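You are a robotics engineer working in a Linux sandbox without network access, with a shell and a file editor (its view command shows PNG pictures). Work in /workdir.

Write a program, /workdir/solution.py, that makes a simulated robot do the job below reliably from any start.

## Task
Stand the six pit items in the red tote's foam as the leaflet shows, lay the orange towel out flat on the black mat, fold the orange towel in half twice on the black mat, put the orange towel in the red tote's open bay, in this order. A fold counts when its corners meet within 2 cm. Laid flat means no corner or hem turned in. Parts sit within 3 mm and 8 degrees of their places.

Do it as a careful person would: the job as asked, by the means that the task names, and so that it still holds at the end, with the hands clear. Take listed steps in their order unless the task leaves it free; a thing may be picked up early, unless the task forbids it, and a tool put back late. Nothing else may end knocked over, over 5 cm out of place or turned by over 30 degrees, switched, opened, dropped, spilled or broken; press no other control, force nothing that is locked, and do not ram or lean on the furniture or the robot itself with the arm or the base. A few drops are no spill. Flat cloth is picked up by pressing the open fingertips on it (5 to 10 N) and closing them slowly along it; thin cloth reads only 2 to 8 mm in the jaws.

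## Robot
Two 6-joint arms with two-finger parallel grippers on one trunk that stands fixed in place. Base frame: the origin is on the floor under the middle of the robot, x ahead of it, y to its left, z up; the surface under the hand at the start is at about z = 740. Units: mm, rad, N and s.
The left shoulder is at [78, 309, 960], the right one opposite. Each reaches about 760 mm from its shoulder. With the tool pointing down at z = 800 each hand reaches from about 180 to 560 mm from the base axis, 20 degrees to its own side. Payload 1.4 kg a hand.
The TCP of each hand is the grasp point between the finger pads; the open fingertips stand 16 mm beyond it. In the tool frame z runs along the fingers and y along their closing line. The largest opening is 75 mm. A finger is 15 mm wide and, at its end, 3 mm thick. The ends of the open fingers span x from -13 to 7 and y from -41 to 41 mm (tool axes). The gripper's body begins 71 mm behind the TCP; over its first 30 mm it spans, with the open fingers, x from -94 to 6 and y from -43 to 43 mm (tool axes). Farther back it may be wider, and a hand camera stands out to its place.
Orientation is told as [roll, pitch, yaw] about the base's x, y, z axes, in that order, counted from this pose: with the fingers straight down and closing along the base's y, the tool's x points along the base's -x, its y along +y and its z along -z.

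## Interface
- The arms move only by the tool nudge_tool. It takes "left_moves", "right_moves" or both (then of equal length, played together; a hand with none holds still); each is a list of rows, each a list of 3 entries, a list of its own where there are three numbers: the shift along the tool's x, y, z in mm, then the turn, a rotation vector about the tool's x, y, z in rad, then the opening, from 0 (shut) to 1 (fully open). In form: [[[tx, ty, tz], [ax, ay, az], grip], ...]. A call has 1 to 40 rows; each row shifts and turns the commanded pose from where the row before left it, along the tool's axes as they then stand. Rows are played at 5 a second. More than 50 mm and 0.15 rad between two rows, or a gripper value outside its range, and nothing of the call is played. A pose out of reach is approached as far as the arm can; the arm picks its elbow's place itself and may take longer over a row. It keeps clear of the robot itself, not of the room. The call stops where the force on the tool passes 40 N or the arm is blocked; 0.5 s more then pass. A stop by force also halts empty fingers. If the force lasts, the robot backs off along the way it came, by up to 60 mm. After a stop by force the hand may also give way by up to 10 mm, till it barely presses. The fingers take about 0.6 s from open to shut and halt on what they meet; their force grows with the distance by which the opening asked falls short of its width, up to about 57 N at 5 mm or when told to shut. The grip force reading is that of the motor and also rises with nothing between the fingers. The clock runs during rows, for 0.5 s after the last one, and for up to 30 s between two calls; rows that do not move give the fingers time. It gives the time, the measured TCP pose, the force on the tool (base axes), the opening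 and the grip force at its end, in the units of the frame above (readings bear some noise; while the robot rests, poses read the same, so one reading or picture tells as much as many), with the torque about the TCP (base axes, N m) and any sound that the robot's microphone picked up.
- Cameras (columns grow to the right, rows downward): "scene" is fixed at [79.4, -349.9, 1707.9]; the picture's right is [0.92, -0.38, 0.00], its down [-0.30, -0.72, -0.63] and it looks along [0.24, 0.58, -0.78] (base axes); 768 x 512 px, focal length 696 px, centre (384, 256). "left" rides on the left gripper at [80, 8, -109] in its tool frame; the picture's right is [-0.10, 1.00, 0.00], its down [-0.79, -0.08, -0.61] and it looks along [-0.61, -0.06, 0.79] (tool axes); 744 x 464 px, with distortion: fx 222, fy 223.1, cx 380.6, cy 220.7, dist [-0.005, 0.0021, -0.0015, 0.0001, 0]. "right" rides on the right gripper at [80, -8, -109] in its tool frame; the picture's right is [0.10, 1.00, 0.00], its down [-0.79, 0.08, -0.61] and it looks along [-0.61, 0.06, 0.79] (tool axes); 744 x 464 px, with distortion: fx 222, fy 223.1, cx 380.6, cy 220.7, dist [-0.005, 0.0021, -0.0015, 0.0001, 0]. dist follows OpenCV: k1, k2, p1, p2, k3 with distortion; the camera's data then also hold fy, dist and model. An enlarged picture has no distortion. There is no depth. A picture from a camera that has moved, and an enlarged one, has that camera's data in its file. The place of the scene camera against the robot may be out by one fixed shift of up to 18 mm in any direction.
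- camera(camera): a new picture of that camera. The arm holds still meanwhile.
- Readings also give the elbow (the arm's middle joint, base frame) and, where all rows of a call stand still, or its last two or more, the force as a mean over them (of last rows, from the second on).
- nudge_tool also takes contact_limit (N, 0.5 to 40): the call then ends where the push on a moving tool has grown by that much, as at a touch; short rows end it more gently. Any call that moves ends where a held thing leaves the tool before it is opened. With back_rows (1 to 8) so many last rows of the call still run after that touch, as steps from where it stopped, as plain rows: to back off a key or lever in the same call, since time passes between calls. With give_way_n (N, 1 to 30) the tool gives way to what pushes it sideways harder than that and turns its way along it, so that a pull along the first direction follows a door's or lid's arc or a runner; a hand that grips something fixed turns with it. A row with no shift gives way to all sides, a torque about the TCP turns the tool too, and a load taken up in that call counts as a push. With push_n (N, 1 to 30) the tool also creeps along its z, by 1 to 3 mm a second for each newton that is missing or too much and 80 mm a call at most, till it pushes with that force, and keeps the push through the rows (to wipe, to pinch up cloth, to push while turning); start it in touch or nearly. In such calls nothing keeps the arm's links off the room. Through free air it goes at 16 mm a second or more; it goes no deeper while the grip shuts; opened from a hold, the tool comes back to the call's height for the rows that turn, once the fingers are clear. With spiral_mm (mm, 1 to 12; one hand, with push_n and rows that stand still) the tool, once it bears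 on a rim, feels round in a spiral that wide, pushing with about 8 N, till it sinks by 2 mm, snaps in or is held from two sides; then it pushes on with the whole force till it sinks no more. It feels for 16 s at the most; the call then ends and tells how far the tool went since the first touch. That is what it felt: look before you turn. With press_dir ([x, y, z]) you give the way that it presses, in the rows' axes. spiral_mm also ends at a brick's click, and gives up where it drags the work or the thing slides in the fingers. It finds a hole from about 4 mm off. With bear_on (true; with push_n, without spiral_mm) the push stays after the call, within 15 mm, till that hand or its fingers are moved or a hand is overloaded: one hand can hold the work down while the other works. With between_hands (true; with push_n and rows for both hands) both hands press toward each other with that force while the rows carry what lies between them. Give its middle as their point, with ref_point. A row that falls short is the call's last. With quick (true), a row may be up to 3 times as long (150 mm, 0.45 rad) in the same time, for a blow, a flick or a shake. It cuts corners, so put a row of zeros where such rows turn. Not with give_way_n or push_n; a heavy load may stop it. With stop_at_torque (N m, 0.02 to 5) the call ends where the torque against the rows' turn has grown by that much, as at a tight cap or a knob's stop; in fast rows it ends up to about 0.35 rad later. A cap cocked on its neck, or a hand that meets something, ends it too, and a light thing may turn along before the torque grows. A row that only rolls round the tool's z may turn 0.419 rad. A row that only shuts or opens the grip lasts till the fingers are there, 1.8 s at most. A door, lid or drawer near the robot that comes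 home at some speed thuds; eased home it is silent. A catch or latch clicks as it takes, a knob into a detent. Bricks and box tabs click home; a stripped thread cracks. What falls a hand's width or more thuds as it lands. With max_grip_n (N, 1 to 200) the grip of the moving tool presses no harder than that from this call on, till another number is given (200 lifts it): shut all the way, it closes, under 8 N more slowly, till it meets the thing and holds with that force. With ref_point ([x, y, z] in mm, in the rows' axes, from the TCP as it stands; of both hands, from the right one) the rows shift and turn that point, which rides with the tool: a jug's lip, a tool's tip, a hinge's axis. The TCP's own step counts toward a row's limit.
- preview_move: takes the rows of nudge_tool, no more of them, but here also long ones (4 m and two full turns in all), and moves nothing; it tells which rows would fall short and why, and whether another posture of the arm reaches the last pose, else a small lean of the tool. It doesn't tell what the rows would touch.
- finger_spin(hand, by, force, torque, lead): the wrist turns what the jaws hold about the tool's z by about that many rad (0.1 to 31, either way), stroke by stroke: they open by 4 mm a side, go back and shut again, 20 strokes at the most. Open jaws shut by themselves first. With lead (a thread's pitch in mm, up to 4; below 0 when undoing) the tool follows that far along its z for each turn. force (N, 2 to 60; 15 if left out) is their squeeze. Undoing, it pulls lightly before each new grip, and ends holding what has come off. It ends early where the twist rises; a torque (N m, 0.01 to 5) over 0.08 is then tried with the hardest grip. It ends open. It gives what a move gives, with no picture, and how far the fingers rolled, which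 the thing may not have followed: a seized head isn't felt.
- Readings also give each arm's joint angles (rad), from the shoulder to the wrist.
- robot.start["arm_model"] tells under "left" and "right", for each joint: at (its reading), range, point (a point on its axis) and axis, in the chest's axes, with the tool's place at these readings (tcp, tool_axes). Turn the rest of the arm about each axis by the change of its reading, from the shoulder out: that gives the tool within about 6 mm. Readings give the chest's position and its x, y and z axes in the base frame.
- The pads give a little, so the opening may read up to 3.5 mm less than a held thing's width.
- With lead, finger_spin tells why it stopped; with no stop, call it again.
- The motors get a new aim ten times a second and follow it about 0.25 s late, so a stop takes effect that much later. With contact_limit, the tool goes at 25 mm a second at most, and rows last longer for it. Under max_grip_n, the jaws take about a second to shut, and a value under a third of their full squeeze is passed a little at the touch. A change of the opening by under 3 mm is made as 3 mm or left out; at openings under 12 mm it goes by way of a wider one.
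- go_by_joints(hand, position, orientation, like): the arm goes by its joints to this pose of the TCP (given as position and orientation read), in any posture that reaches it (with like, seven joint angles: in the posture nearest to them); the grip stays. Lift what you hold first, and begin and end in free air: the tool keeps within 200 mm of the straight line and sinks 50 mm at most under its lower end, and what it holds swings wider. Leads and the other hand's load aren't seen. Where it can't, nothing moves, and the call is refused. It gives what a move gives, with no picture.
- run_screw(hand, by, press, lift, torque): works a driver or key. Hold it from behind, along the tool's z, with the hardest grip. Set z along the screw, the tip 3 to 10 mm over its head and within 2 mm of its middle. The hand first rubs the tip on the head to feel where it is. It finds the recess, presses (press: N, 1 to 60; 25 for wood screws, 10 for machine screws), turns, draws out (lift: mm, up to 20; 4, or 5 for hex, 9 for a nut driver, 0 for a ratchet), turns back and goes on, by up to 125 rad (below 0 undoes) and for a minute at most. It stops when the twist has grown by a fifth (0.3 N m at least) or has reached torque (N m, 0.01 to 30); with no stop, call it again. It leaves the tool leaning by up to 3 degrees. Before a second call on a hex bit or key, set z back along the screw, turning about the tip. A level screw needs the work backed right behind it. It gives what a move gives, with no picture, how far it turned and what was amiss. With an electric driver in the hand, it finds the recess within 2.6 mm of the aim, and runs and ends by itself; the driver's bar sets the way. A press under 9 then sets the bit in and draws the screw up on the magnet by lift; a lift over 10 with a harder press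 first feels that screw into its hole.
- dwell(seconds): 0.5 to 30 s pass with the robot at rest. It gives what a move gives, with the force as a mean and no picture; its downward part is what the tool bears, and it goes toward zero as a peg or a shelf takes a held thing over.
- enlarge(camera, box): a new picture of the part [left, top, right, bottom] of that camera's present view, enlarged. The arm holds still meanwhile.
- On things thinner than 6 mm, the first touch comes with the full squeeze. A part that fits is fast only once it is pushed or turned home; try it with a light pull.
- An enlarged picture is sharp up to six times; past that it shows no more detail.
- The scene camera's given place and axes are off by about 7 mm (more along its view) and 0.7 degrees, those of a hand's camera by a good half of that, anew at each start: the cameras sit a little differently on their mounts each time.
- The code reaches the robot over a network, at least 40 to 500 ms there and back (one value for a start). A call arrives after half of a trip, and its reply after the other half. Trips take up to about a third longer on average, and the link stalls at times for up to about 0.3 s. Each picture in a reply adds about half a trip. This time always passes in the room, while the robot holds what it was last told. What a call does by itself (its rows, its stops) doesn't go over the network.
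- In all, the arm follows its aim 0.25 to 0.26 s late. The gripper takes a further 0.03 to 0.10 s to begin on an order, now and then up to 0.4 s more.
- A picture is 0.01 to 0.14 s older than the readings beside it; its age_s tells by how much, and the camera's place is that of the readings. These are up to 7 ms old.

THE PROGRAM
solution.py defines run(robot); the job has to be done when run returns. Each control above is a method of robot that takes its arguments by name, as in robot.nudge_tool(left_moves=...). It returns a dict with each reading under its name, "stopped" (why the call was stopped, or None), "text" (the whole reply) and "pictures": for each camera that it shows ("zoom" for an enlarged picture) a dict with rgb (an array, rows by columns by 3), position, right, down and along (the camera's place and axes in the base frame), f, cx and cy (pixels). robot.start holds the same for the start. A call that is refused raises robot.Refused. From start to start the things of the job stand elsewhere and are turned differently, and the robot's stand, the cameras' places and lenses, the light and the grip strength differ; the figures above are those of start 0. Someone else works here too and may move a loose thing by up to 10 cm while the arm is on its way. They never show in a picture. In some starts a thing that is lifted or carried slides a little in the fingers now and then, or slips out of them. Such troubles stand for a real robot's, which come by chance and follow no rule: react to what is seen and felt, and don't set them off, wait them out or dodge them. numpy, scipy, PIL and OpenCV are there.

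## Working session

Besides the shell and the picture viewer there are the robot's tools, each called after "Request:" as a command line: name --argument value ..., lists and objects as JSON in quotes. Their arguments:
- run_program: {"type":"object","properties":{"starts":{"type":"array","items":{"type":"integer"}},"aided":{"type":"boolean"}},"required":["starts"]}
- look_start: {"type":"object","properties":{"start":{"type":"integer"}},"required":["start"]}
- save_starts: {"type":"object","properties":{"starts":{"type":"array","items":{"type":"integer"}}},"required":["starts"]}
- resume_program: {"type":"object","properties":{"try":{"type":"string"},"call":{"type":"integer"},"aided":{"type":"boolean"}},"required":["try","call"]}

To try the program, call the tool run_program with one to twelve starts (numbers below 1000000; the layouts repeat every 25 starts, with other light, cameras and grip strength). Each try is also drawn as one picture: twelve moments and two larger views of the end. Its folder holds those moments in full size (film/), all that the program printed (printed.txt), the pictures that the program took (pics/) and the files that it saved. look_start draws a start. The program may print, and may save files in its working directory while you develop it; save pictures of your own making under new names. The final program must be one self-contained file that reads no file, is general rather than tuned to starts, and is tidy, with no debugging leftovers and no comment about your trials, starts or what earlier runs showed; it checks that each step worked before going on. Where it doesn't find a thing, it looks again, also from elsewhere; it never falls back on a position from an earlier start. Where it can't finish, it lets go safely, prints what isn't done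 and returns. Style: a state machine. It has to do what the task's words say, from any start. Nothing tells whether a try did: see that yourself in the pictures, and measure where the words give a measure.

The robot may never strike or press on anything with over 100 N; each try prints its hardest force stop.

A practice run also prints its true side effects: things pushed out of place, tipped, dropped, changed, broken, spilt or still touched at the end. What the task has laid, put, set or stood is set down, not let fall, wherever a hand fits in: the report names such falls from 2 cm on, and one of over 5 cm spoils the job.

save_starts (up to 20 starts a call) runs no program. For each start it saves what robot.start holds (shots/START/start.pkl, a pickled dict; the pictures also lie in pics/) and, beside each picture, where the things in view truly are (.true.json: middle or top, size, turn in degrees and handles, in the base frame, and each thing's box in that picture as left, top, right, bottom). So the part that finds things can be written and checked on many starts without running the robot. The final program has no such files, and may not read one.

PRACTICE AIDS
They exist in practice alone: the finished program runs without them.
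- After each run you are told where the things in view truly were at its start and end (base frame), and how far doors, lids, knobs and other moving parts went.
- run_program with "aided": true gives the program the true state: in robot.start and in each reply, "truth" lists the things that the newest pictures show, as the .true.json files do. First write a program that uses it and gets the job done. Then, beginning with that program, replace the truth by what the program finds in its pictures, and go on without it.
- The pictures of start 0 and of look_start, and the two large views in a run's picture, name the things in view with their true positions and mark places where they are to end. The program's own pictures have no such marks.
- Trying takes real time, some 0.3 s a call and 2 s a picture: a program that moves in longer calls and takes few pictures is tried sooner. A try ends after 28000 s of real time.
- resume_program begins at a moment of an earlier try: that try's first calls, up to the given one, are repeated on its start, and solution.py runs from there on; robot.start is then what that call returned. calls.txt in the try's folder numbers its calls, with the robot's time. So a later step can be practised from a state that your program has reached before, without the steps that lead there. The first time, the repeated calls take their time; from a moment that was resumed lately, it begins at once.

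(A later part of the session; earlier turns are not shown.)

```bash
cd /workdir; cat src/45_cloth.py
```

```text
# ---------------------------------------------------------------- seeing and handling cloth

LONG_SIDE, SHORT_SIDE, LAYER = 400.0, 280.0, 6.0
DIAGONAL = np.hypot(LONG_SIDE, SHORT_SIDE)
TABLE_GRID = np.stack(np.meshgrid(np.arange(-194.0, 240), np.arange(-560.0, 330)), -1)
PINCH_OPENING = 52.0
FROM_TIPS = pose([0, 0, -FINGERTIP])
NO_POINTS = np.zeros((0, 3))


def bearing(angle):
    return np.stack([np.cos(angle), np.sin(angle)], -1)


def axes(toward):
    """The level directions along a heading and to the left of it."""
    return bearing(toward + np.array([0, np.pi / 2]))


def choices(*values):
    return [grid.ravel() for grid in np.meshgrid(*values)]


def off_mat(places):
    return length(np.maximum(abs(places[..., :2]) - MAT_HALF, 0))


@dataclass
class Corner:
    """A corner of the towel's outline; blunt is how far the cloth stays short of where its sides would meet."""
    place: np.ndarray
    inward: float
    angle: float
    blunt: float

    @property
    def doubt(self):
        """How unlike one of the towel's own corners this one looks."""
        return max(self.blunt - 3, 0) / 2 + 4 * abs(self.angle - np.pi / 2)

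    def pinch_middles(self, closings):
        """For each closing direction, the place nearest to the corner where both fingertips are on the cloth."""
        normals = bearing(self.inward + (np.pi - self.angle) / 2 * np.array([1, -1]))
        depths = 13 + (PINCH_OPENING / 2 - 2) * abs(bearing(closings) @ normals.T)
        return self.place + depths @ np.linalg.inv(normals).T + max(self.blunt - 4, 0) * bearing(self.inward)


def carve(pictures, points):
    """Which points are orange in all the pictures that show them, and how many pictures show each."""
    orange, views = np.ones(points.shape[:-1], bool), np.zeros(points.shape[:-1], int)
    for picture in pictures:
        pixels = picture.project(points)
        is_orange = picture.sample(picture.orange, pixels) > 0.5
        shown = picture.within(pixels) & (is_orange | (picture.sample(picture.covered, pixels) == 0))
        orange &= is_orange | ~shown
        views += shown
    return orange & (views > 0), views


class Spread:
    """What the towel covers of the table, if it is so many layers thick."""

    def __init__(self, pictures, layers=1):
        orange, views = carve(pictures, at_height(TABLE_GRID, np.array([1, LAYER * layers - 1])[:, None, None]))
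        orange, views = orange.all(0), views.min(0)
        cloth = cv2.morphologyEx(np.uint8(orange), cv2.MORPH_CLOSE, np.ones((5, 5)))
        contours = cv2.findContours(cloth, cv2.RETR_EXTERNAL, cv2.CHAIN_APPROX_NONE)[0]
        contour = max(contours, key=cv2.contourArea, default=np.zeros((1, 1, 2), np.int32))
        self.area = cv2.contourArea(contour)
        if self.area < 2000:
            raise StepFailed("the towel is not in sight")
        cells = gaussian_filter1d(np.float64(contour[:, 0]), 1.5, axis=0, mode="wrap")
        way = np.cumsum(length(cells - np.roll(cells, 1, 0)))
        cells = np.column_stack([np.interp(np.arange(way[0], way[-1]), way, axis) for axis in cells.T])
        unseen = np.pad(np.uint8(views == 0)[1:-1, 1:-1], 1, constant_values=1)
        self.open_ended = cv2.dilate(unseen, np.ones((7, 7)))[tuple(np.int32(cells.round()).T[::-1])] > 0
        self.rim = cells + TABLE_GRID[0, 0]
        self.corners = self.find_corners()

    def find_corners(self):
        def along(mm):
            return np.roll(self.rim, -mm, 0)

        sides = np.stack([heading(along(26) - along(8)), heading(along(-26) - along(-8))], 1)
        angles = (sides[:, 0] - sides[:, 1]) % (2 * np.pi)
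        sharpness = -((heading(along(16) - self.rim) - heading(along(-16) - self.rim)) % (2 * np.pi))
        unsure = maximum_filter1d(np.uint8(self.open_ended), 41, mode="wrap")
        peaks = (sharpness == maximum_filter1d(sharpness, 33, mode="wrap")) & (angles < 2.3) & (unsure == 0)
        corners = []
        for i in np.nonzero(peaks)[0]:
            angle, inward = max(angles[i], 0.8), sides[i, 1] + angles[i] / 2
            normals = bearing(inward + (np.pi - angle) / 2 * np.array([-1, 1]))
            place = np.linalg.solve(normals, np.sum(normals * [along(10)[i], along(-10)[i]], 1))
            corners.append(Corner(place, inward, angle, length(self.rim - place).min()))
        return corners

    def box(self, toward):
        """Middle, heading and sides of the tightest rectangle, told along the side that is nearest to a heading."""
        middle, sides, angle = cv2.minAreaRect(np.float32(self.rim))
        quarters = round((toward - np.radians(angle)) / (np.pi / 2))
        return np.array(middle), np.radians(angle) + quarters * np.pi / 2, np.roll(sides, quarters)

    def box_corner(self, toward, ahead, left):
        middle, toward, sides = self.box(toward)
        return middle + sides / 2 * [ahead, left] @ axes(toward)

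    def is_flat(self):
        return self.area > 0.94 * LONG_SIDE * SHORT_SIDE

    def best_corner(self, cost, limit=NEVER):
        corner = min(self.corners, key=cost, default=None)
        if corner is None or cost(corner) >= limit:
            raise StepFailed("the towel shows no corner where one is needed")
        return corner

    def corner_near(self, place, within):
        return self.best_corner(lambda corner: length(corner.place - place), within)


class ClothHands:
    """The rig's hands at work on the towel."""

    def __init__(self, rig):
        self.rig = rig
        self.skew = dict.fromkeys(HANDS, 0.0)

    def tips(self, hand):
        return (self.rig.tool(hand) @ inverse(FROM_TIPS))[:3, 3]

    def strain(self, hand, points):
        """How near to the limits of the arm's reach these places of its fingertips are."""
        distance = length((points - self.rig.root(hand))[..., :2])
        easy = np.interp(points[..., 2], (0, 150, 300, 500), (570, 650, 680, 630))
        return (np.maximum(distance - easy, 0) / 45) ** 3 + (np.maximum(210 - distance, 0) / 30) ** 2

    def view(self, hand, place, distance):
        rig = self.rig
        rig.go(hand, rig.viewpoint(hand, at_height(place, 0.0), distance), opening=0)
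        return rig.look(hand)

    def survey(self, place, layers=1):
        """The whole outline of the towel, which lies free; looks again where a part of it is hidden."""
        rig, pictures = self.rig, []
        hand = rig.nearest_hand(at_height(place, 0.0))
        rig.rest(OTHER[hand])
        for distance in (420, 340, 300):
            pictures.append(self.view(hand, place, distance))
            spread = Spread(pictures, layers)
            if spread.open_ended.sum() < 12:
                break
            place = spread.rim[gaussian_filter1d(np.float32(spread.open_ended), 25, mode="wrap").argmax()]
        rig.blocks["towel"] = Heap(cv2.convexHull(np.float32(spread.rim))[:, 0], 40.0)
        return spread

    def pinch_pose(self, hand, spot, closing=None, insist=2):
        """The best tool pose for pinching a corner or a place, closing along the given heading if it can, and its cost."""
        azimuth, lean = choices(np.radians(np.arange(0, 360, 10)) + (closing or 0), np.radians(np.arange(-18, 50, 6)))
        middles = spot.pinch_middles(azimuth + np.pi / 2) if isinstance(spot, Corner) else spot
        tools = pose(at_height(middles, 0.0), tool_turn(azimuth, lean)) @ FROM_TIPS
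        costs = self.rig.pose_costs(hand, shifted(tools, 8 * UP), PINCH_OPENING, spare=("towel",))
        if closing is not None:
            costs += insist * abs(np.cos(azimuth - closing))
        return tools[costs.argmin()], costs.min()

    def hover(self, hand, tool):
        """Goes above a pose, nodding so that the camera sees past the fingers."""
        nod = turn_about(1, -max(0.35 + np.arcsin(tool[2, 0]), 0))
        self.rig.go(hand, shifted(tool, 95 * UP) @ pose(np.zeros(3), nod), opening=PINCH_OPENING)

    def pinch(self, hand, corner, closing=None):
        """Looks closely at a corner, presses both fingertips on it and closes them."""
        rig = self.rig
        for _ in range(3):
            tool, cost = self.pinch_pose(hand, corner, closing)
            if cost >= NEVER:
                raise StepFailed(f"the {hand} hand does not reach the towel's corner")
            self.hover(hand, tool)
            spread = Spread([rig.look(hand)])
            if length(spread.rim - corner.place).min() < corner.blunt + 10:
                corner = next((near for near in spread.corners if length(near.place - corner.place) < 20), corner)
                break
            corner = spread.corner_near(corner.place, 120)
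        middle = corner.pinch_middles(heading(tool[:3, 1]))
        self.pinch_at({hand: pose(at_height(middle, 0.0), tool[:3, :3]) @ FROM_TIPS})

    def pinch_edge(self, corners):
        """Pinches a corner with each hand, and notes how the closing lines lie to the edge between them."""
        along = heading(corners["left"].place - corners["right"].place)
        for hand in sorted(HANDS, key=lambda hand: -length(corners[hand].place - self.rig.root(hand)[:2])):
            self.pinch(hand, corners[hand], along)
            self.skew[hand] = heading(self.rig.tool(hand)[:3, 1]) - along

    def touch(self, hand, tool, opening, back=0.0):
        """Lowers the open fingers till they meet something at a pose, or so far back from it."""
        rig = self.rig
        rig.move(hand, shifted(tool, back + 40 * UP), opening=opening)
        rig.settle(hand, shifted(tool, back + 26 * UP), within=1.5, tries=3)
        rig.lower(hand, shifted(tool, back - 3 * UP))

    def pinch_at(self, tools):
        """Presses the open fingertips of one hand or both on the cloth, closes them and lifts the pleat a little."""
        rig = self.rig
        for hand, tool in tools.items():
            self.touch(hand, tool, PINCH_OPENING)
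        down = unit(sum(-rig.tool(hand)[2, :3] for hand in tools))
        for _ in range(4):
            shares = np.r_[1, np.linspace(1, 0, 2 + int(max(map(rig.width, tools)) / 5))]
            sinking = -0.2 * np.arange(1, len(shares) + 1)[:, None] * UP
            if not rig.play({hand: shifted(rig.aim[hand], sinking) for hand in tools},
                            {hand: shares * rig.width(hand) * (rig.width(hand) > 12) for hand in tools},
                            push_n=8, press_dir=down.tolist(), max_grip_n=200):
                break
        rig.play({hand: between(rig.aim[hand], shifted(rig.aim[hand], 45 * UP), 15) for hand in tools})
        for hand in tools:
            rig.load[hand] = NO_POINTS
            rig.hang_free(hand)
        self.check_holds()

    def holding_pose(self, hand, tips, toward, tilt, opening=5, like=None, firm=False):
        """A tool pose that closes along a heading and points toward it by a tilt, as nearly as reach and room allow,
        and its cost. It turns little from a pose that it is to be like."""
        rig, spare = self.rig, ("towel", "table")
        side, lean, stray, yaw = choices((-np.pi / 2, np.pi / 2), np.radians(np.arange(-72, 73, 6)),
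                                         [0] if firm else np.radians(np.arange(-70, 71, 7)), np.radians([-24, -12, 0, 12, 24]))
        tools = pose(tips, turn_about(2, toward + yaw) @ turn_about(1, -tilt - stray) @ tool_turn(side, lean)) @ FROM_TIPS
        q, margin = rig.solve(hand, tools)
        costs = (0.5 * lean ** 2 + 2 * stray ** 2 + 8 * yaw ** 2 + 0.05 * abs(q[:, 5])
                 + 60 * np.maximum(0.1 - margin, 0) + 4 * np.maximum(0.25 - margin, 0))
        if like is not None:
            costs += 0.5 * length(to_rotvec(tools[:, :3, :3] @ like[:3, :3].T)) ** 2 + NEVER * (tools[:, :3, 1] @ like[:3, 1] < 0)
        few = costs.argsort()[:250]
        points, radii = rig.body(hand, q[few], opening)
        room = np.minimum(rig.distance(points, spare) - 6, points[..., 2] + 100 * (radii < 1) - 4) - radii
        costs = costs[few] + 0.3 * np.maximum(-room.min(-1), 0)
        return tools[few[costs.argmin()]], costs.min()

    def steer(self, ways, speed=15):
        """Takes the holding fingertips through marks, each a place, a heading and a tilt; tells the last tool poses."""
        rig, aims, tools = self.rig, {}, {}
        for hand, marks in ways.items():
            tools[hand], aims[hand] = rig.tool(hand), []
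            for mark in marks:
                tools[hand] = self.holding_pose(hand, *mark, like=tools[hand])[0]
                aims[hand].append(rig.calibration.reading_for(hand, tools[hand]))
        rig.pass_through(aims, speed)
        self.check_holds()
        return tools

    def slip_off(self, hands, toward, steps):
        """Lets go in steps, each a distance toward a heading, a rise and an opening."""
        rig = self.rig
        ahead, rise, openings = np.transpose(steps)
        shifts = at_height(ahead[:, None] * bearing(toward), rise) @ rig.calibration.base[:3, :3]
        rig.play({hand: shifted(rig.aim[hand], shifts) for hand in hands}, dict.fromkeys(hands, openings))
        rig.load.update(dict.fromkeys(hands))

    def check_holds(self):
        for hand in HANDS:
            if self.rig.load[hand] is not None and not self.rig.holds(hand):
                raise StepFailed(f"the {hand} hand does not hold the towel")

    def sweep_poses(self, hand, points, rolls):
        """Tool poses that take the fingertips along the points, leaning as reach and room ask."""
        rig, leans = self.rig, np.radians(np.arange(-24, 103, 6))
        azimuth = heading(points - rig.root(hand))
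        tools = pose(points[:, None], tool_turn(azimuth[:, None], leans, rolls[:, None])) @ FROM_TIPS
        q, margin = rig.solve(hand, tools)
        costs = (30 * np.maximum(0.12 - margin, 0) + 4 * np.maximum(0.3 - margin, 0) + 0.2 * leans ** 2
                 + 0.2 * np.maximum(5 - rig.clearance(hand, q, ("towel",), 5), 0))
        total, sources = 100 * (leans - np.pi + rig.joints(hand)[1:4].sum()) ** 2, []
        for cost in costs:
            onward = total + 15 * (leans[:, None] - leans) ** 2
            total = onward.min(1) + cost
            sources.append(onward.argmin(1))
        picks = list(itertools.accumulate(sources[:0:-1], lambda pick, source: source[pick], initial=total.argmin()))
        return pose(points, tool_turn(azimuth, gaussian_filter1d(leans[picks[::-1]], 0.7, mode="nearest"), rolls)) @ FROM_TIPS

    def sweep(self, ways, along=None, speed=35):
        """Takes the holding fingertips through marks, while the held edge turns to a heading, if one is given."""
        rig, aims = self.rig, {}
        for hand, marks in ways.items():
            marks = np.vstack([self.tips(hand), marks])
            points = np.linspace(marks[:-1], marks[1:], 11, axis=1)[:, 1:].reshape(-1, 3)
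            share = np.minimum(np.arange(1, len(points) + 1) / 10, 1)
            roll = -SIDE[hand] * rig.joints(hand)[5]
            rolls = np.full(len(points), roll)
            if along is not None:
                rolls = heading(points - rig.root(hand)) - along - self.skew[hand] - np.pi / 2
                rolls = np.clip(rolls - np.pi * np.round((rolls[0] - roll) / np.pi), -1.85, 1.85)
            tools = self.sweep_poses(hand, points, roll + share * (rolls - roll))
            rest = to_rotvec(rig.tool(hand)[:3, :3] @ tools[0, :3, :3].T)
            tools = pose(points, from_rotvec((1 - share)[:, None] * rest) @ tools[:, :3, :3]) @ FROM_TIPS
            q = solve_joints(hand, np.array([rig.calibration.reading_for(hand, tool) for tool in tools]))[0]
            aims[hand] = link_frames(hand, np.clip(q, JOINT_LOW + 0.02, JOINT_HIGH - 0.02))[6]
        rig.pass_through(aims, speed)
        self.check_holds()

    def span(self):
        return length(self.tips("left") - self.tips("right"))

    def stretch(self, middle, along):
        """Holds the towel up between both hands and draws it taut; tells the fingertips' distance."""
        wanted = self.span() - 70
        while wanted < DIAGONAL and self.span() > wanted - 28:
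            wanted += 40 if self.span() > wanted - 18 else 22
            self.sweep({hand: [middle + at_height(SIDE[hand] * wanted / 2 * bearing(along), 0.0)] for hand in HANDS}, along)
        return self.span()

    def release(self, *hands):
        """Opens the fingers slowly and lifts them off the cloth."""
        rig = self.rig
        rig.play({hand: [shifted(rig.aim[hand], z * UP) for z in (0.3, 0.6, 0.9, 1.2, 12, 30)] for hand in hands},
                 dict.fromkeys(hands, (12, 24, 36, 48, 48, 48)))
        rig.load.update(dict.fromkeys(hands))
        self.sweep({hand: [self.tips(hand) + 70 * UP] for hand in hands})
```

```bash
cd /workdir; cat src/50_towel.py src/55_folding.py src/90_main.py
```

```text
# ---------------------------------------------------------------- laying the towel flat

HEM = 30.0


@dataclass
class Edge:
    """A line on the table, or many: its middle, and the heading across it that leads away from the robot."""
    middle: np.ndarray
    away: float

    def __getitem__(self, index):
        return Edge(self.middle[index], self.away[index])

    @property
    def along(self):
        """Heading from the right hand's end to the left one's."""
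        return self.away + np.pi / 2

    def mark(self, hand, span, ahead=0.0, z=0.0):
        beside = SIDE[hand] * span / 2 * bearing(self.along)
        return at_height(self.middle + beside + np.asarray(ahead)[..., None] * bearing(self.away), z)

    def marks(self, span, *steps):
        """Each hand's marks for steps given as distance beyond the line, and height."""
        return {hand: np.array([self.mark(hand, span, *step) for step in steps]) for hand in HANDS}


class Spreader:
    """States that lay the towel flat, in rounds. Wherever it is held, its corners hang lowest, and they lie open
    once it is drawn over the mat. Taken by two neighbouring corners, it is laid out toward the robot."""

    def __init__(self, rig, then):
        self.rig, self.cloth, self.then = rig, ClothHands(rig), then
        self.edge = self.width = self.depth = self.spread = self.pair = None
        self.rounds = 0
        self.done = False

    def burden(self, ways, outline):
        """How hard it is for the hands to go these ways, and how far an outline lies off the mat."""
        return sum(self.cloth.strain(hand, ways[hand]).max(0) + (off_mat(outline[hand]).max(0) / 12) ** 2 for hand in HANDS)

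    def begin(self):
        """Chooses which edge of the flat towel faces the robot, and where."""
        plans = []
        middles = np.column_stack(choices(np.arange(-50.0, 1, 5), np.arange(-40.0, 41, 5)))
        for away, width, depth in ((0.0, LONG_SIDE, SHORT_SIDE), (np.pi / 2, SHORT_SIDE, LONG_SIDE)):
            edges = Edge(middles - depth / 2 * bearing(away), np.full(len(middles), away))
            costs = length(middles) / 30 + depth / 200 + self.burden(
                edges.marks(width - 2 * HEM, (HEM, 0), (depth + 25, depth)), edges.marks(width, (0, 0), (depth, 0)))
            plans.append((costs.min(), edges[costs.argmin()], width, depth))
        _, self.edge, self.width, self.depth = min(plans, key=lambda plan: plan[0])
        return self.inspect

    def inspect(self):
        self.spread = self.cloth.survey(np.zeros(2))
        self.done = self.spread.is_flat()
        if self.done or self.rounds >= 14:
            return self.then if self.done else None
        self.rounds += 1
        self.pair = self.best_pair()
        return self.trail if self.pair is None else self.take_edge

    def best_pair(self):
        """A corner for each hand, most like the ends of the wanted edge; None where the hands cannot take two."""
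        rig, options = self.rig, {hand: [] for hand in HANDS}
        chance = np.random.default_rng(self.rounds)
        for hand, corner in itertools.product(HANDS, self.spread.corners):
            tool, cost = self.cloth.pinch_pose(hand, corner)
            options[hand].append((corner, rig.solve(hand, tool)[0],
                                  cost + corner.doubt + chance.uniform(0, max(self.rounds - 4, 0))))
        best, least = None, NEVER
        for (left, left_q, left_cost), (right, right_q, right_cost) in itertools.product(*options.values()):
            line = left.place - right.place
            cost = (left_cost + right_cost + abs(length(line) - self.width) / 40
                    + 2 * wrap(heading(line) - self.edge.along) ** 2)
            if cost < least and length(line) > 220 and rig.arms_apart("left", left_q, right_q) > 50:
                best, least = {"left": left, "right": right}, cost
        return best

    def trail(self):
        """One hand lifts the towel and draws it out toward the other hand."""
        rig, cloth = self.rig, self.cloth
        hand = rig.nearest_hand(at_height(self.spread.rim.mean(0), 0.0))
        cloth.pinch(hand, self.spread.best_corner(lambda corner: cloth.pinch_pose(hand, corner)[1] + corner.doubt))
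        places = np.column_stack(choices(np.linspace(-120, 110, 9), np.linspace(-190, 200, 14)))
        start, end = (places[index] for index in choices(*[np.arange(len(places))] * 2))
        costs = (cloth.strain(hand, at_height(start, 0.0)) + ((400 - length(end - start)) / 60) ** 2
                 + sum(cloth.strain(each, at_height(end, 0.0)) for each in HANDS)
                 + wrap(heading(end - start) - heading(rig.root(OTHER[hand]) - rig.root(hand))) ** 2)
        start, end = start[costs.argmin()], end[costs.argmin()]
        cloth.sweep({hand: [at_height((cloth.tips(hand)[:2] + start) / 2, 300.0), at_height(start, 450.0)]})
        cloth.sweep({hand: [at_height(start + share * (end - start), z)
                            for share, z in ((0.3, 350), (0.6, 250), (0.85, 140), (1, 35))]}, speed=25)
        cloth.release(hand)
        return self.inspect

    def take_edge(self):
        cloth = self.cloth
        cloth.pinch_edge(self.pair)
        left, right = self.pair.values()
        beyond = Edge(left.place, heading(left.place - right.place) - np.pi / 2)
        clean = max(left.doubt, right.doubt) < 2.5 and ((self.spread.rim - left.place) @ bearing(beyond.away)).min() > -35
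        span = cloth.stretch(np.array([-40, 0, 410.0]), heading(self.rig.root("left") - self.rig.root("right")))
        return self.lay_out if clean and abs(span + 100 - self.width) < 35 else self.draw_out

    def draw_out(self):
        """Draws the towel away from the robot, so that the corners that hang lowest lie in reach."""
        cloth, span = self.cloth, self.cloth.span() - 10
        depth = np.interp(span, (200, 290, 390), (LONG_SIDE, SHORT_SIDE, 240))
        x, y, away, drawn = choices(np.arange(-160.0, 41, 10), np.arange(-220.0, 101, 10), np.radians(np.arange(0, 91, 15)),
                                    (depth - HEM) * np.array([0.55, 0.7, 0.85, 1]))

        def steps(drawn):
            return (-25, depth + 25), (-25, depth - 5), (drawn, depth - drawn), (drawn, 25)

        edges = Edge(np.column_stack([x, y]), away)
        best = np.argmin(self.burden(edges.marks(span, (0, 0), *steps(drawn)), edges.marks(span + 110, (-10, 0), (drawn, 0)))
                         - drawn / 100 + length(edges.middle - self.edge.middle) / 200)
        self.lay_down(edges[best], span, steps(drawn[best]))
        return self.inspect

    def lay_out(self):
        depth = self.depth
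        self.lay_down(self.edge, self.cloth.span() - 10, ((depth + 25, depth + 25), (depth + 25, depth - 5), (HEM, 20)))
        return self.inspect

    def lay_down(self, edge, span, steps):
        self.cloth.sweep(edge.marks(span, steps[0]), edge.along, speed=22)
        self.rig.call("dwell", seconds=1.0)
        self.cloth.sweep(edge.marks(span, *steps[1:]), edge.along, speed=18)
        self.cloth.release(*HANDS)

    def recover(self):
        """Lowers what the hands hold onto the mat."""
        rig, cloth = self.rig, self.cloth
        holders = [hand for hand in HANDS if rig.holds(hand)]
        for hand in set(HANDS) - set(holders):
            rig.let_go(hand)
        if holders:
            cloth.sweep({hand: [at_height(np.clip(cloth.tips(hand)[:2], 70 - MAT_HALF, MAT_HALF - 70), z)
                                for z in (cloth.tips(hand)[2], 45.0)] for hand in holders})
            cloth.release(*holders)
        rig.blocks.pop("towel", None)
        return self.inspect
# ---------------------------------------------------------------- folding the towel and stowing it

STRIP, PACKAGE = np.array([409.0, 130.0]), np.array([195.0, 135.0])
CREEP = np.pi * LAYER / 2
HEM_PINCH_DEPTH = 22.0
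ROLL_OUT = ((1, 0, 12), (3, 0, 24), (6, 0, 36), (12, 0, 45), (22, 2, 45), (32, 10, 45), (35, 30, 45), (30, 65, 45))
BACK_OUT = ((3, 3, 18), (6, 6, 26), (9, 9, 34), (12, 12, 42), (0, 14, 42), (-12, 22, 42), (-20, 50, 42), (-20, 80, 42))
RIDGE_OPENING, RIDGE_TILT = 55.0, 0.78
K = [1, 200]


@dataclass
class Hold:
    """One hand's part in a fold. Offsets are told along the fold's heading and to the left of it."""
    corner: np.ndarray
    mate: np.ndarray
    pinch: np.ndarray
    landing: np.ndarray


class Folder:
    """States that fold the flat towel twice and put it in the bay. A hem is pinched against a finger that stands on
    the mat, and carried over. The outer layer has the longer way round the second fold, so the first fold
    is made askew by half of that difference."""

    def __init__(self, rig):
        self.rig, self.cloth = rig, ClothHands(rig)
        self.spreader = Spreader(rig, self.plan_first_fold)
        self.begin = self.spreader.begin
        self.spread = self.holds = self.toward = self.hand = None
        self.folds = 0
        self.done = False

    def undone(self):
        steps = ["lay the towel flat", "fold the towel", "fold the towel again", "put the towel in the bay"]
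        return steps[self.spreader.done + self.folds + self.done:]

    @property
    def layers(self):
        return 2 ** self.folds

    def corner(self, ahead, left):
        return self.spread.corner_near(self.spread.box_corner(self.toward, ahead, left), 60).place

    def plan_first_fold(self):
        self.spread, self.toward = self.spreader.spread, 0.0
        self.holds = {hand: Hold(self.corner(-1, side), self.corner(1, side), np.array([HEM_PINCH_DEPTH, -35 * side]),
                                 np.array([-46, CREEP - 35 * side])) for hand, side in SIDE.items()}
        self.toward = heading(self.corner(-1, 1) - self.corner(-1, -1)) - np.pi / 2
        return self.take_hem

    def plan_second_fold(self):
        self.toward = self.spread.box(np.pi / 2)[1]
        hold = Hold(self.corner(-1, -1), self.corner(1, -1), np.array([HEM_PINCH_DEPTH, 45]), np.array([-42, 45]))
        ends = at_height(np.array([hold.corner, hold.mate]) + [[20, 45], [-40, 45]] @ axes(self.toward), 0.0)
        self.holds = {min(HANDS, key=lambda hand: self.cloth.strain(hand, ends).sum()): hold}
        return self.take_hem

    def hem_pose(self, hand):
        hold = self.holds[hand]
        tips = at_height(hold.corner + hold.pinch @ axes(self.toward), 0.0)
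        return self.cloth.holding_pose(hand, tips, self.toward, 0.035 + 0.07 * self.layers, PINCH_OPENING, firm=True)[0]

    def seen_corner(self, hand, place, within):
        return Spread([self.rig.look(hand)], self.layers).corner_near(place, within).place

    def take_hem(self):
        rig, cloth = self.rig, self.cloth
        for hand, hold in self.holds.items():
            for _ in range(3):
                cloth.hover(hand, self.hem_pose(hand))
                expected, hold.corner = hold.corner, self.seen_corner(hand, hold.corner, 110)
                if length(hold.corner - expected) < 20:
                    break
            cloth.pinch_at({hand: self.hem_pose(hand)})
        return self.raise_end if self.folds else self.raise_edge

    def raise_edge(self):
        """Lifts the edge so high that the far hem is drawn into easy reach."""
        cloth = self.cloth
        left, right = (cloth.tips(hand) for hand in HANDS)
        edge, span = Edge(np.array([-150, np.clip((left + right)[1] / 2, -20, 10)]), 0.0), cloth.span()
        cloth.steer({hand: [(at_height(cloth.tips(hand), 60.0), self.toward, 0)]
                     + [(edge.mark(hand, span, *step), 0, 0) for step in ((0, 160), (0, 122), (40, 100))] for hand in HANDS})
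        self.toward = 0.0
        for hand, hold in self.holds.items():
            hold.mate = edge.mark(hand, LONG_SIDE, 145)[:2]
        return self.lay_over

    def raise_end(self):
        self.cloth.steer({hand: [(at_height(self.cloth.tips(hand)[:2] + ahead * bearing(self.toward), z), self.toward, tilt)
                                 for ahead, z, tilt in ((15, 50, 0), (60, 110, 0), (130, 145, -0.2), (200, 125, -0.4))]
                          for hand in self.holds})
        return self.lay_over

    def lay_over(self):
        """Brings the held hem down on the other one, which is looked at anew on the way, and lets it roll out."""
        for within, short, z in ((90, 25, 55), (25, 0, 18)):
            for hand, hold in self.holds.items():
                hold.mate = self.seen_corner(hand, hold.mate, within)
            tools = self.cloth.steer({hand: [(at_height(hold.mate + (hold.landing - [short, 0]) @ axes(self.toward),
                                                        z + 8 * self.layers), self.toward, -0.44)]
                                      for hand, hold in self.holds.items()}, speed=12)
        for hand, tool in tools.items():
            self.rig.settle(hand, tool, within=2, tries=2)
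        self.cloth.slip_off(self.holds, self.toward, ROLL_OUT)
        return self.check_fold

    def check_fold(self):
        """A fold whose corners do not meet has a larger outline than it should."""
        sides = (STRIP, PACKAGE)[self.folds]
        middle = np.mean([hold.mate for hold in self.holds.values()], 0) + ((-65, 0), (-95, 65))[self.folds] @ axes(self.toward)
        self.spread = self.cloth.survey(middle, 2 * self.layers)
        if abs(self.spread.box(np.pi / 2)[2] - sides).max() > 25:
            raise StepFailed("the corners of the fold do not meet")
        self.folds += 1
        return self.take_ridge if self.folds == 2 else self.plan_second_fold

    def way_to_bay(self, start):
        """Marks that draw the package by its ridge over the mat, over the rim and to the far end of the bay."""
        tote = self.rig.calibration.tote
        places = carry(tote, np.array([(0, 240, 28), (0, 180, 62), (0, 60, 62), (0, -30, 50), (0, -72, 30), (0, -72, 16)])
                       + at_height(BAY_MIDDLE, 0.0))
        return [(at_height(start, 24.0), self.toward, RIDGE_TILT)] + [(place, heading(tote[:3, 1]), RIDGE_TILT) for place in places]

    def ridge_pose(self, hand):
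        middle, self.toward, sides = self.spread.box(np.pi / 2)
        tips = at_height(middle + (8 - sides[0] / 2) * bearing(self.toward), RIDGE_OPENING / 2 * np.sin(RIDGE_TILT))
        return self.cloth.holding_pose(hand, tips, self.toward, RIDGE_TILT, RIDGE_OPENING, firm=True)

    def take_ridge(self):
        """Slides one finger under the bulge of the second fold and closes the other down on it."""
        rig, cloth = self.rig, self.cloth
        hand = self.hand = min(HANDS, key=lambda hand: self.ridge_pose(hand)[1]
                               + cloth.holding_pose(hand, *self.way_to_bay(np.zeros(2))[-1])[1])
        tool, back = self.ridge_pose(hand)[0], at_height(-22 * bearing(self.toward), 0.0)
        rig.rest(OTHER[hand])
        rig.go(hand, shifted(tool, back + 70 * UP), opening=RIDGE_OPENING)
        if length(Spread([rig.look(hand)], self.layers).rim - (tool @ inverse(FROM_TIPS))[:2, 3]).min() > 25:
            self.spread = cloth.survey(np.zeros(2), self.layers)
            return self.take_ridge
        cloth.touch(hand, tool, RIDGE_OPENING, back)
        rig.shift(hand, -1.1 * back, speed=6)
        openings = np.linspace(RIDGE_OPENING, 0, 10)[[*range(1, 10), -1, -1]]
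        to_lower_finger = -np.sign(tool[2, 1]) * tool[:3, 1] @ rig.calibration.base[:3, :3]
        rig.play({hand: shifted(rig.aim[hand], (RIDGE_OPENING - openings)[:, None] / 2 * K[0] * to_lower_finger)}, {hand: openings},
                 max_grip_n=K[1])
        rig.load[hand] = NO_POINTS
        cloth.check_holds()
        return self.draw_into_bay

    def draw_into_bay(self):
        marks = self.way_to_bay(self.cloth.tips(self.hand))
        self.cloth.steer({self.hand: marks[:2]})
        self.rig.look(self.hand)
        marks = self.way_to_bay(self.cloth.tips(self.hand))
        self.cloth.steer({self.hand: marks[2:]})
        self.cloth.slip_off([self.hand], marks[-1][1], BACK_OUT)
        return self.check_bay

    def check_bay(self):
        rig = self.rig
        rig.blocks.pop("towel", None)
        self.spread = self.cloth.survey(carry(rig.calibration.tote, at_height([BAY_MIDDLE], 0.0))[0, :2], self.layers)
        rim = carry(inverse(rig.calibration.tote), at_height(self.spread.rim, 0.0))[:, :2]
        if (abs(rim - BAY_MIDDLE) > BAY_HALF + 5).any():
            raise StepFailed("the towel is not all in the bay")
        self.done = True
        return None

    def recover(self):
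        """Begins again with laying the towel flat."""
        self.folds = 0
        return self.spreader.recover()
# ---------------------------------------------------------------- the state machine

class Settler:
    """States that find the mat and the tote and calibrate the hands' cameras."""

    def __init__(self, rig):
        self.rig = rig
        self.done = False

    def undone(self):
        return [] if self.done else ["find the mat and the tote"]

    def begin(self):
        rig = self.rig
        if not rig.calibrate([rig.snapshot(camera) for camera in ("scene",) + HANDS]):
            raise StepFailed("no picture shows the mat and the tote")
        return self.look_at_fingers

    def look_at_fingers(self):
        rig = self.rig
        for hand in HANDS:
            tips = np.vstack([finger_points(rig.width(hand), side)[:24] for side in (1, -1)])
            rig.calibration.see_fingers(rig.look(hand, carry(rig.tool(hand), tips)), rig.width(hand))
        self.done = True
        return None

    def recover(self):
        """Raises the hands a little, for another view."""
        rig = self.rig
        rig.play({hand: between(rig.aim[hand], shifted(rig.aim[hand], 40 * UP), 20) for hand in HANDS})
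        return self.begin


def run_states(machine, patience):
    """Steps through a machine's states; after a failed step it goes on with the machine's recovery."""
    state = machine.begin
    while state is not None and patience > 0:
        try:
            state = state()
        except StepFailed as failure:
            print(f"Setback: {failure}.")
            state, patience = machine.recover, patience - 1


def free_hands(rig):
    for hand in HANDS if rig.calibration is not None else ():
        try:
            rig.let_go(hand)
        except StepFailed as failure:
            print(f"Setback: {failure}.")


def run(robot):
    rig = Rig(robot)
    machines = [(Settler(rig), 4), (Packer(rig), 30), (Folder(rig), 20)]
    for machine, patience in machines:
        run_states(machine, patience)
        if machine.undone():
            free_hands(rig)
            break
    undone = [step for machine, _ in machines for step in machine.undone()]
    print("Not done: " + "; ".join(undone) + "." if undone else "The pit kit is packed.")
```

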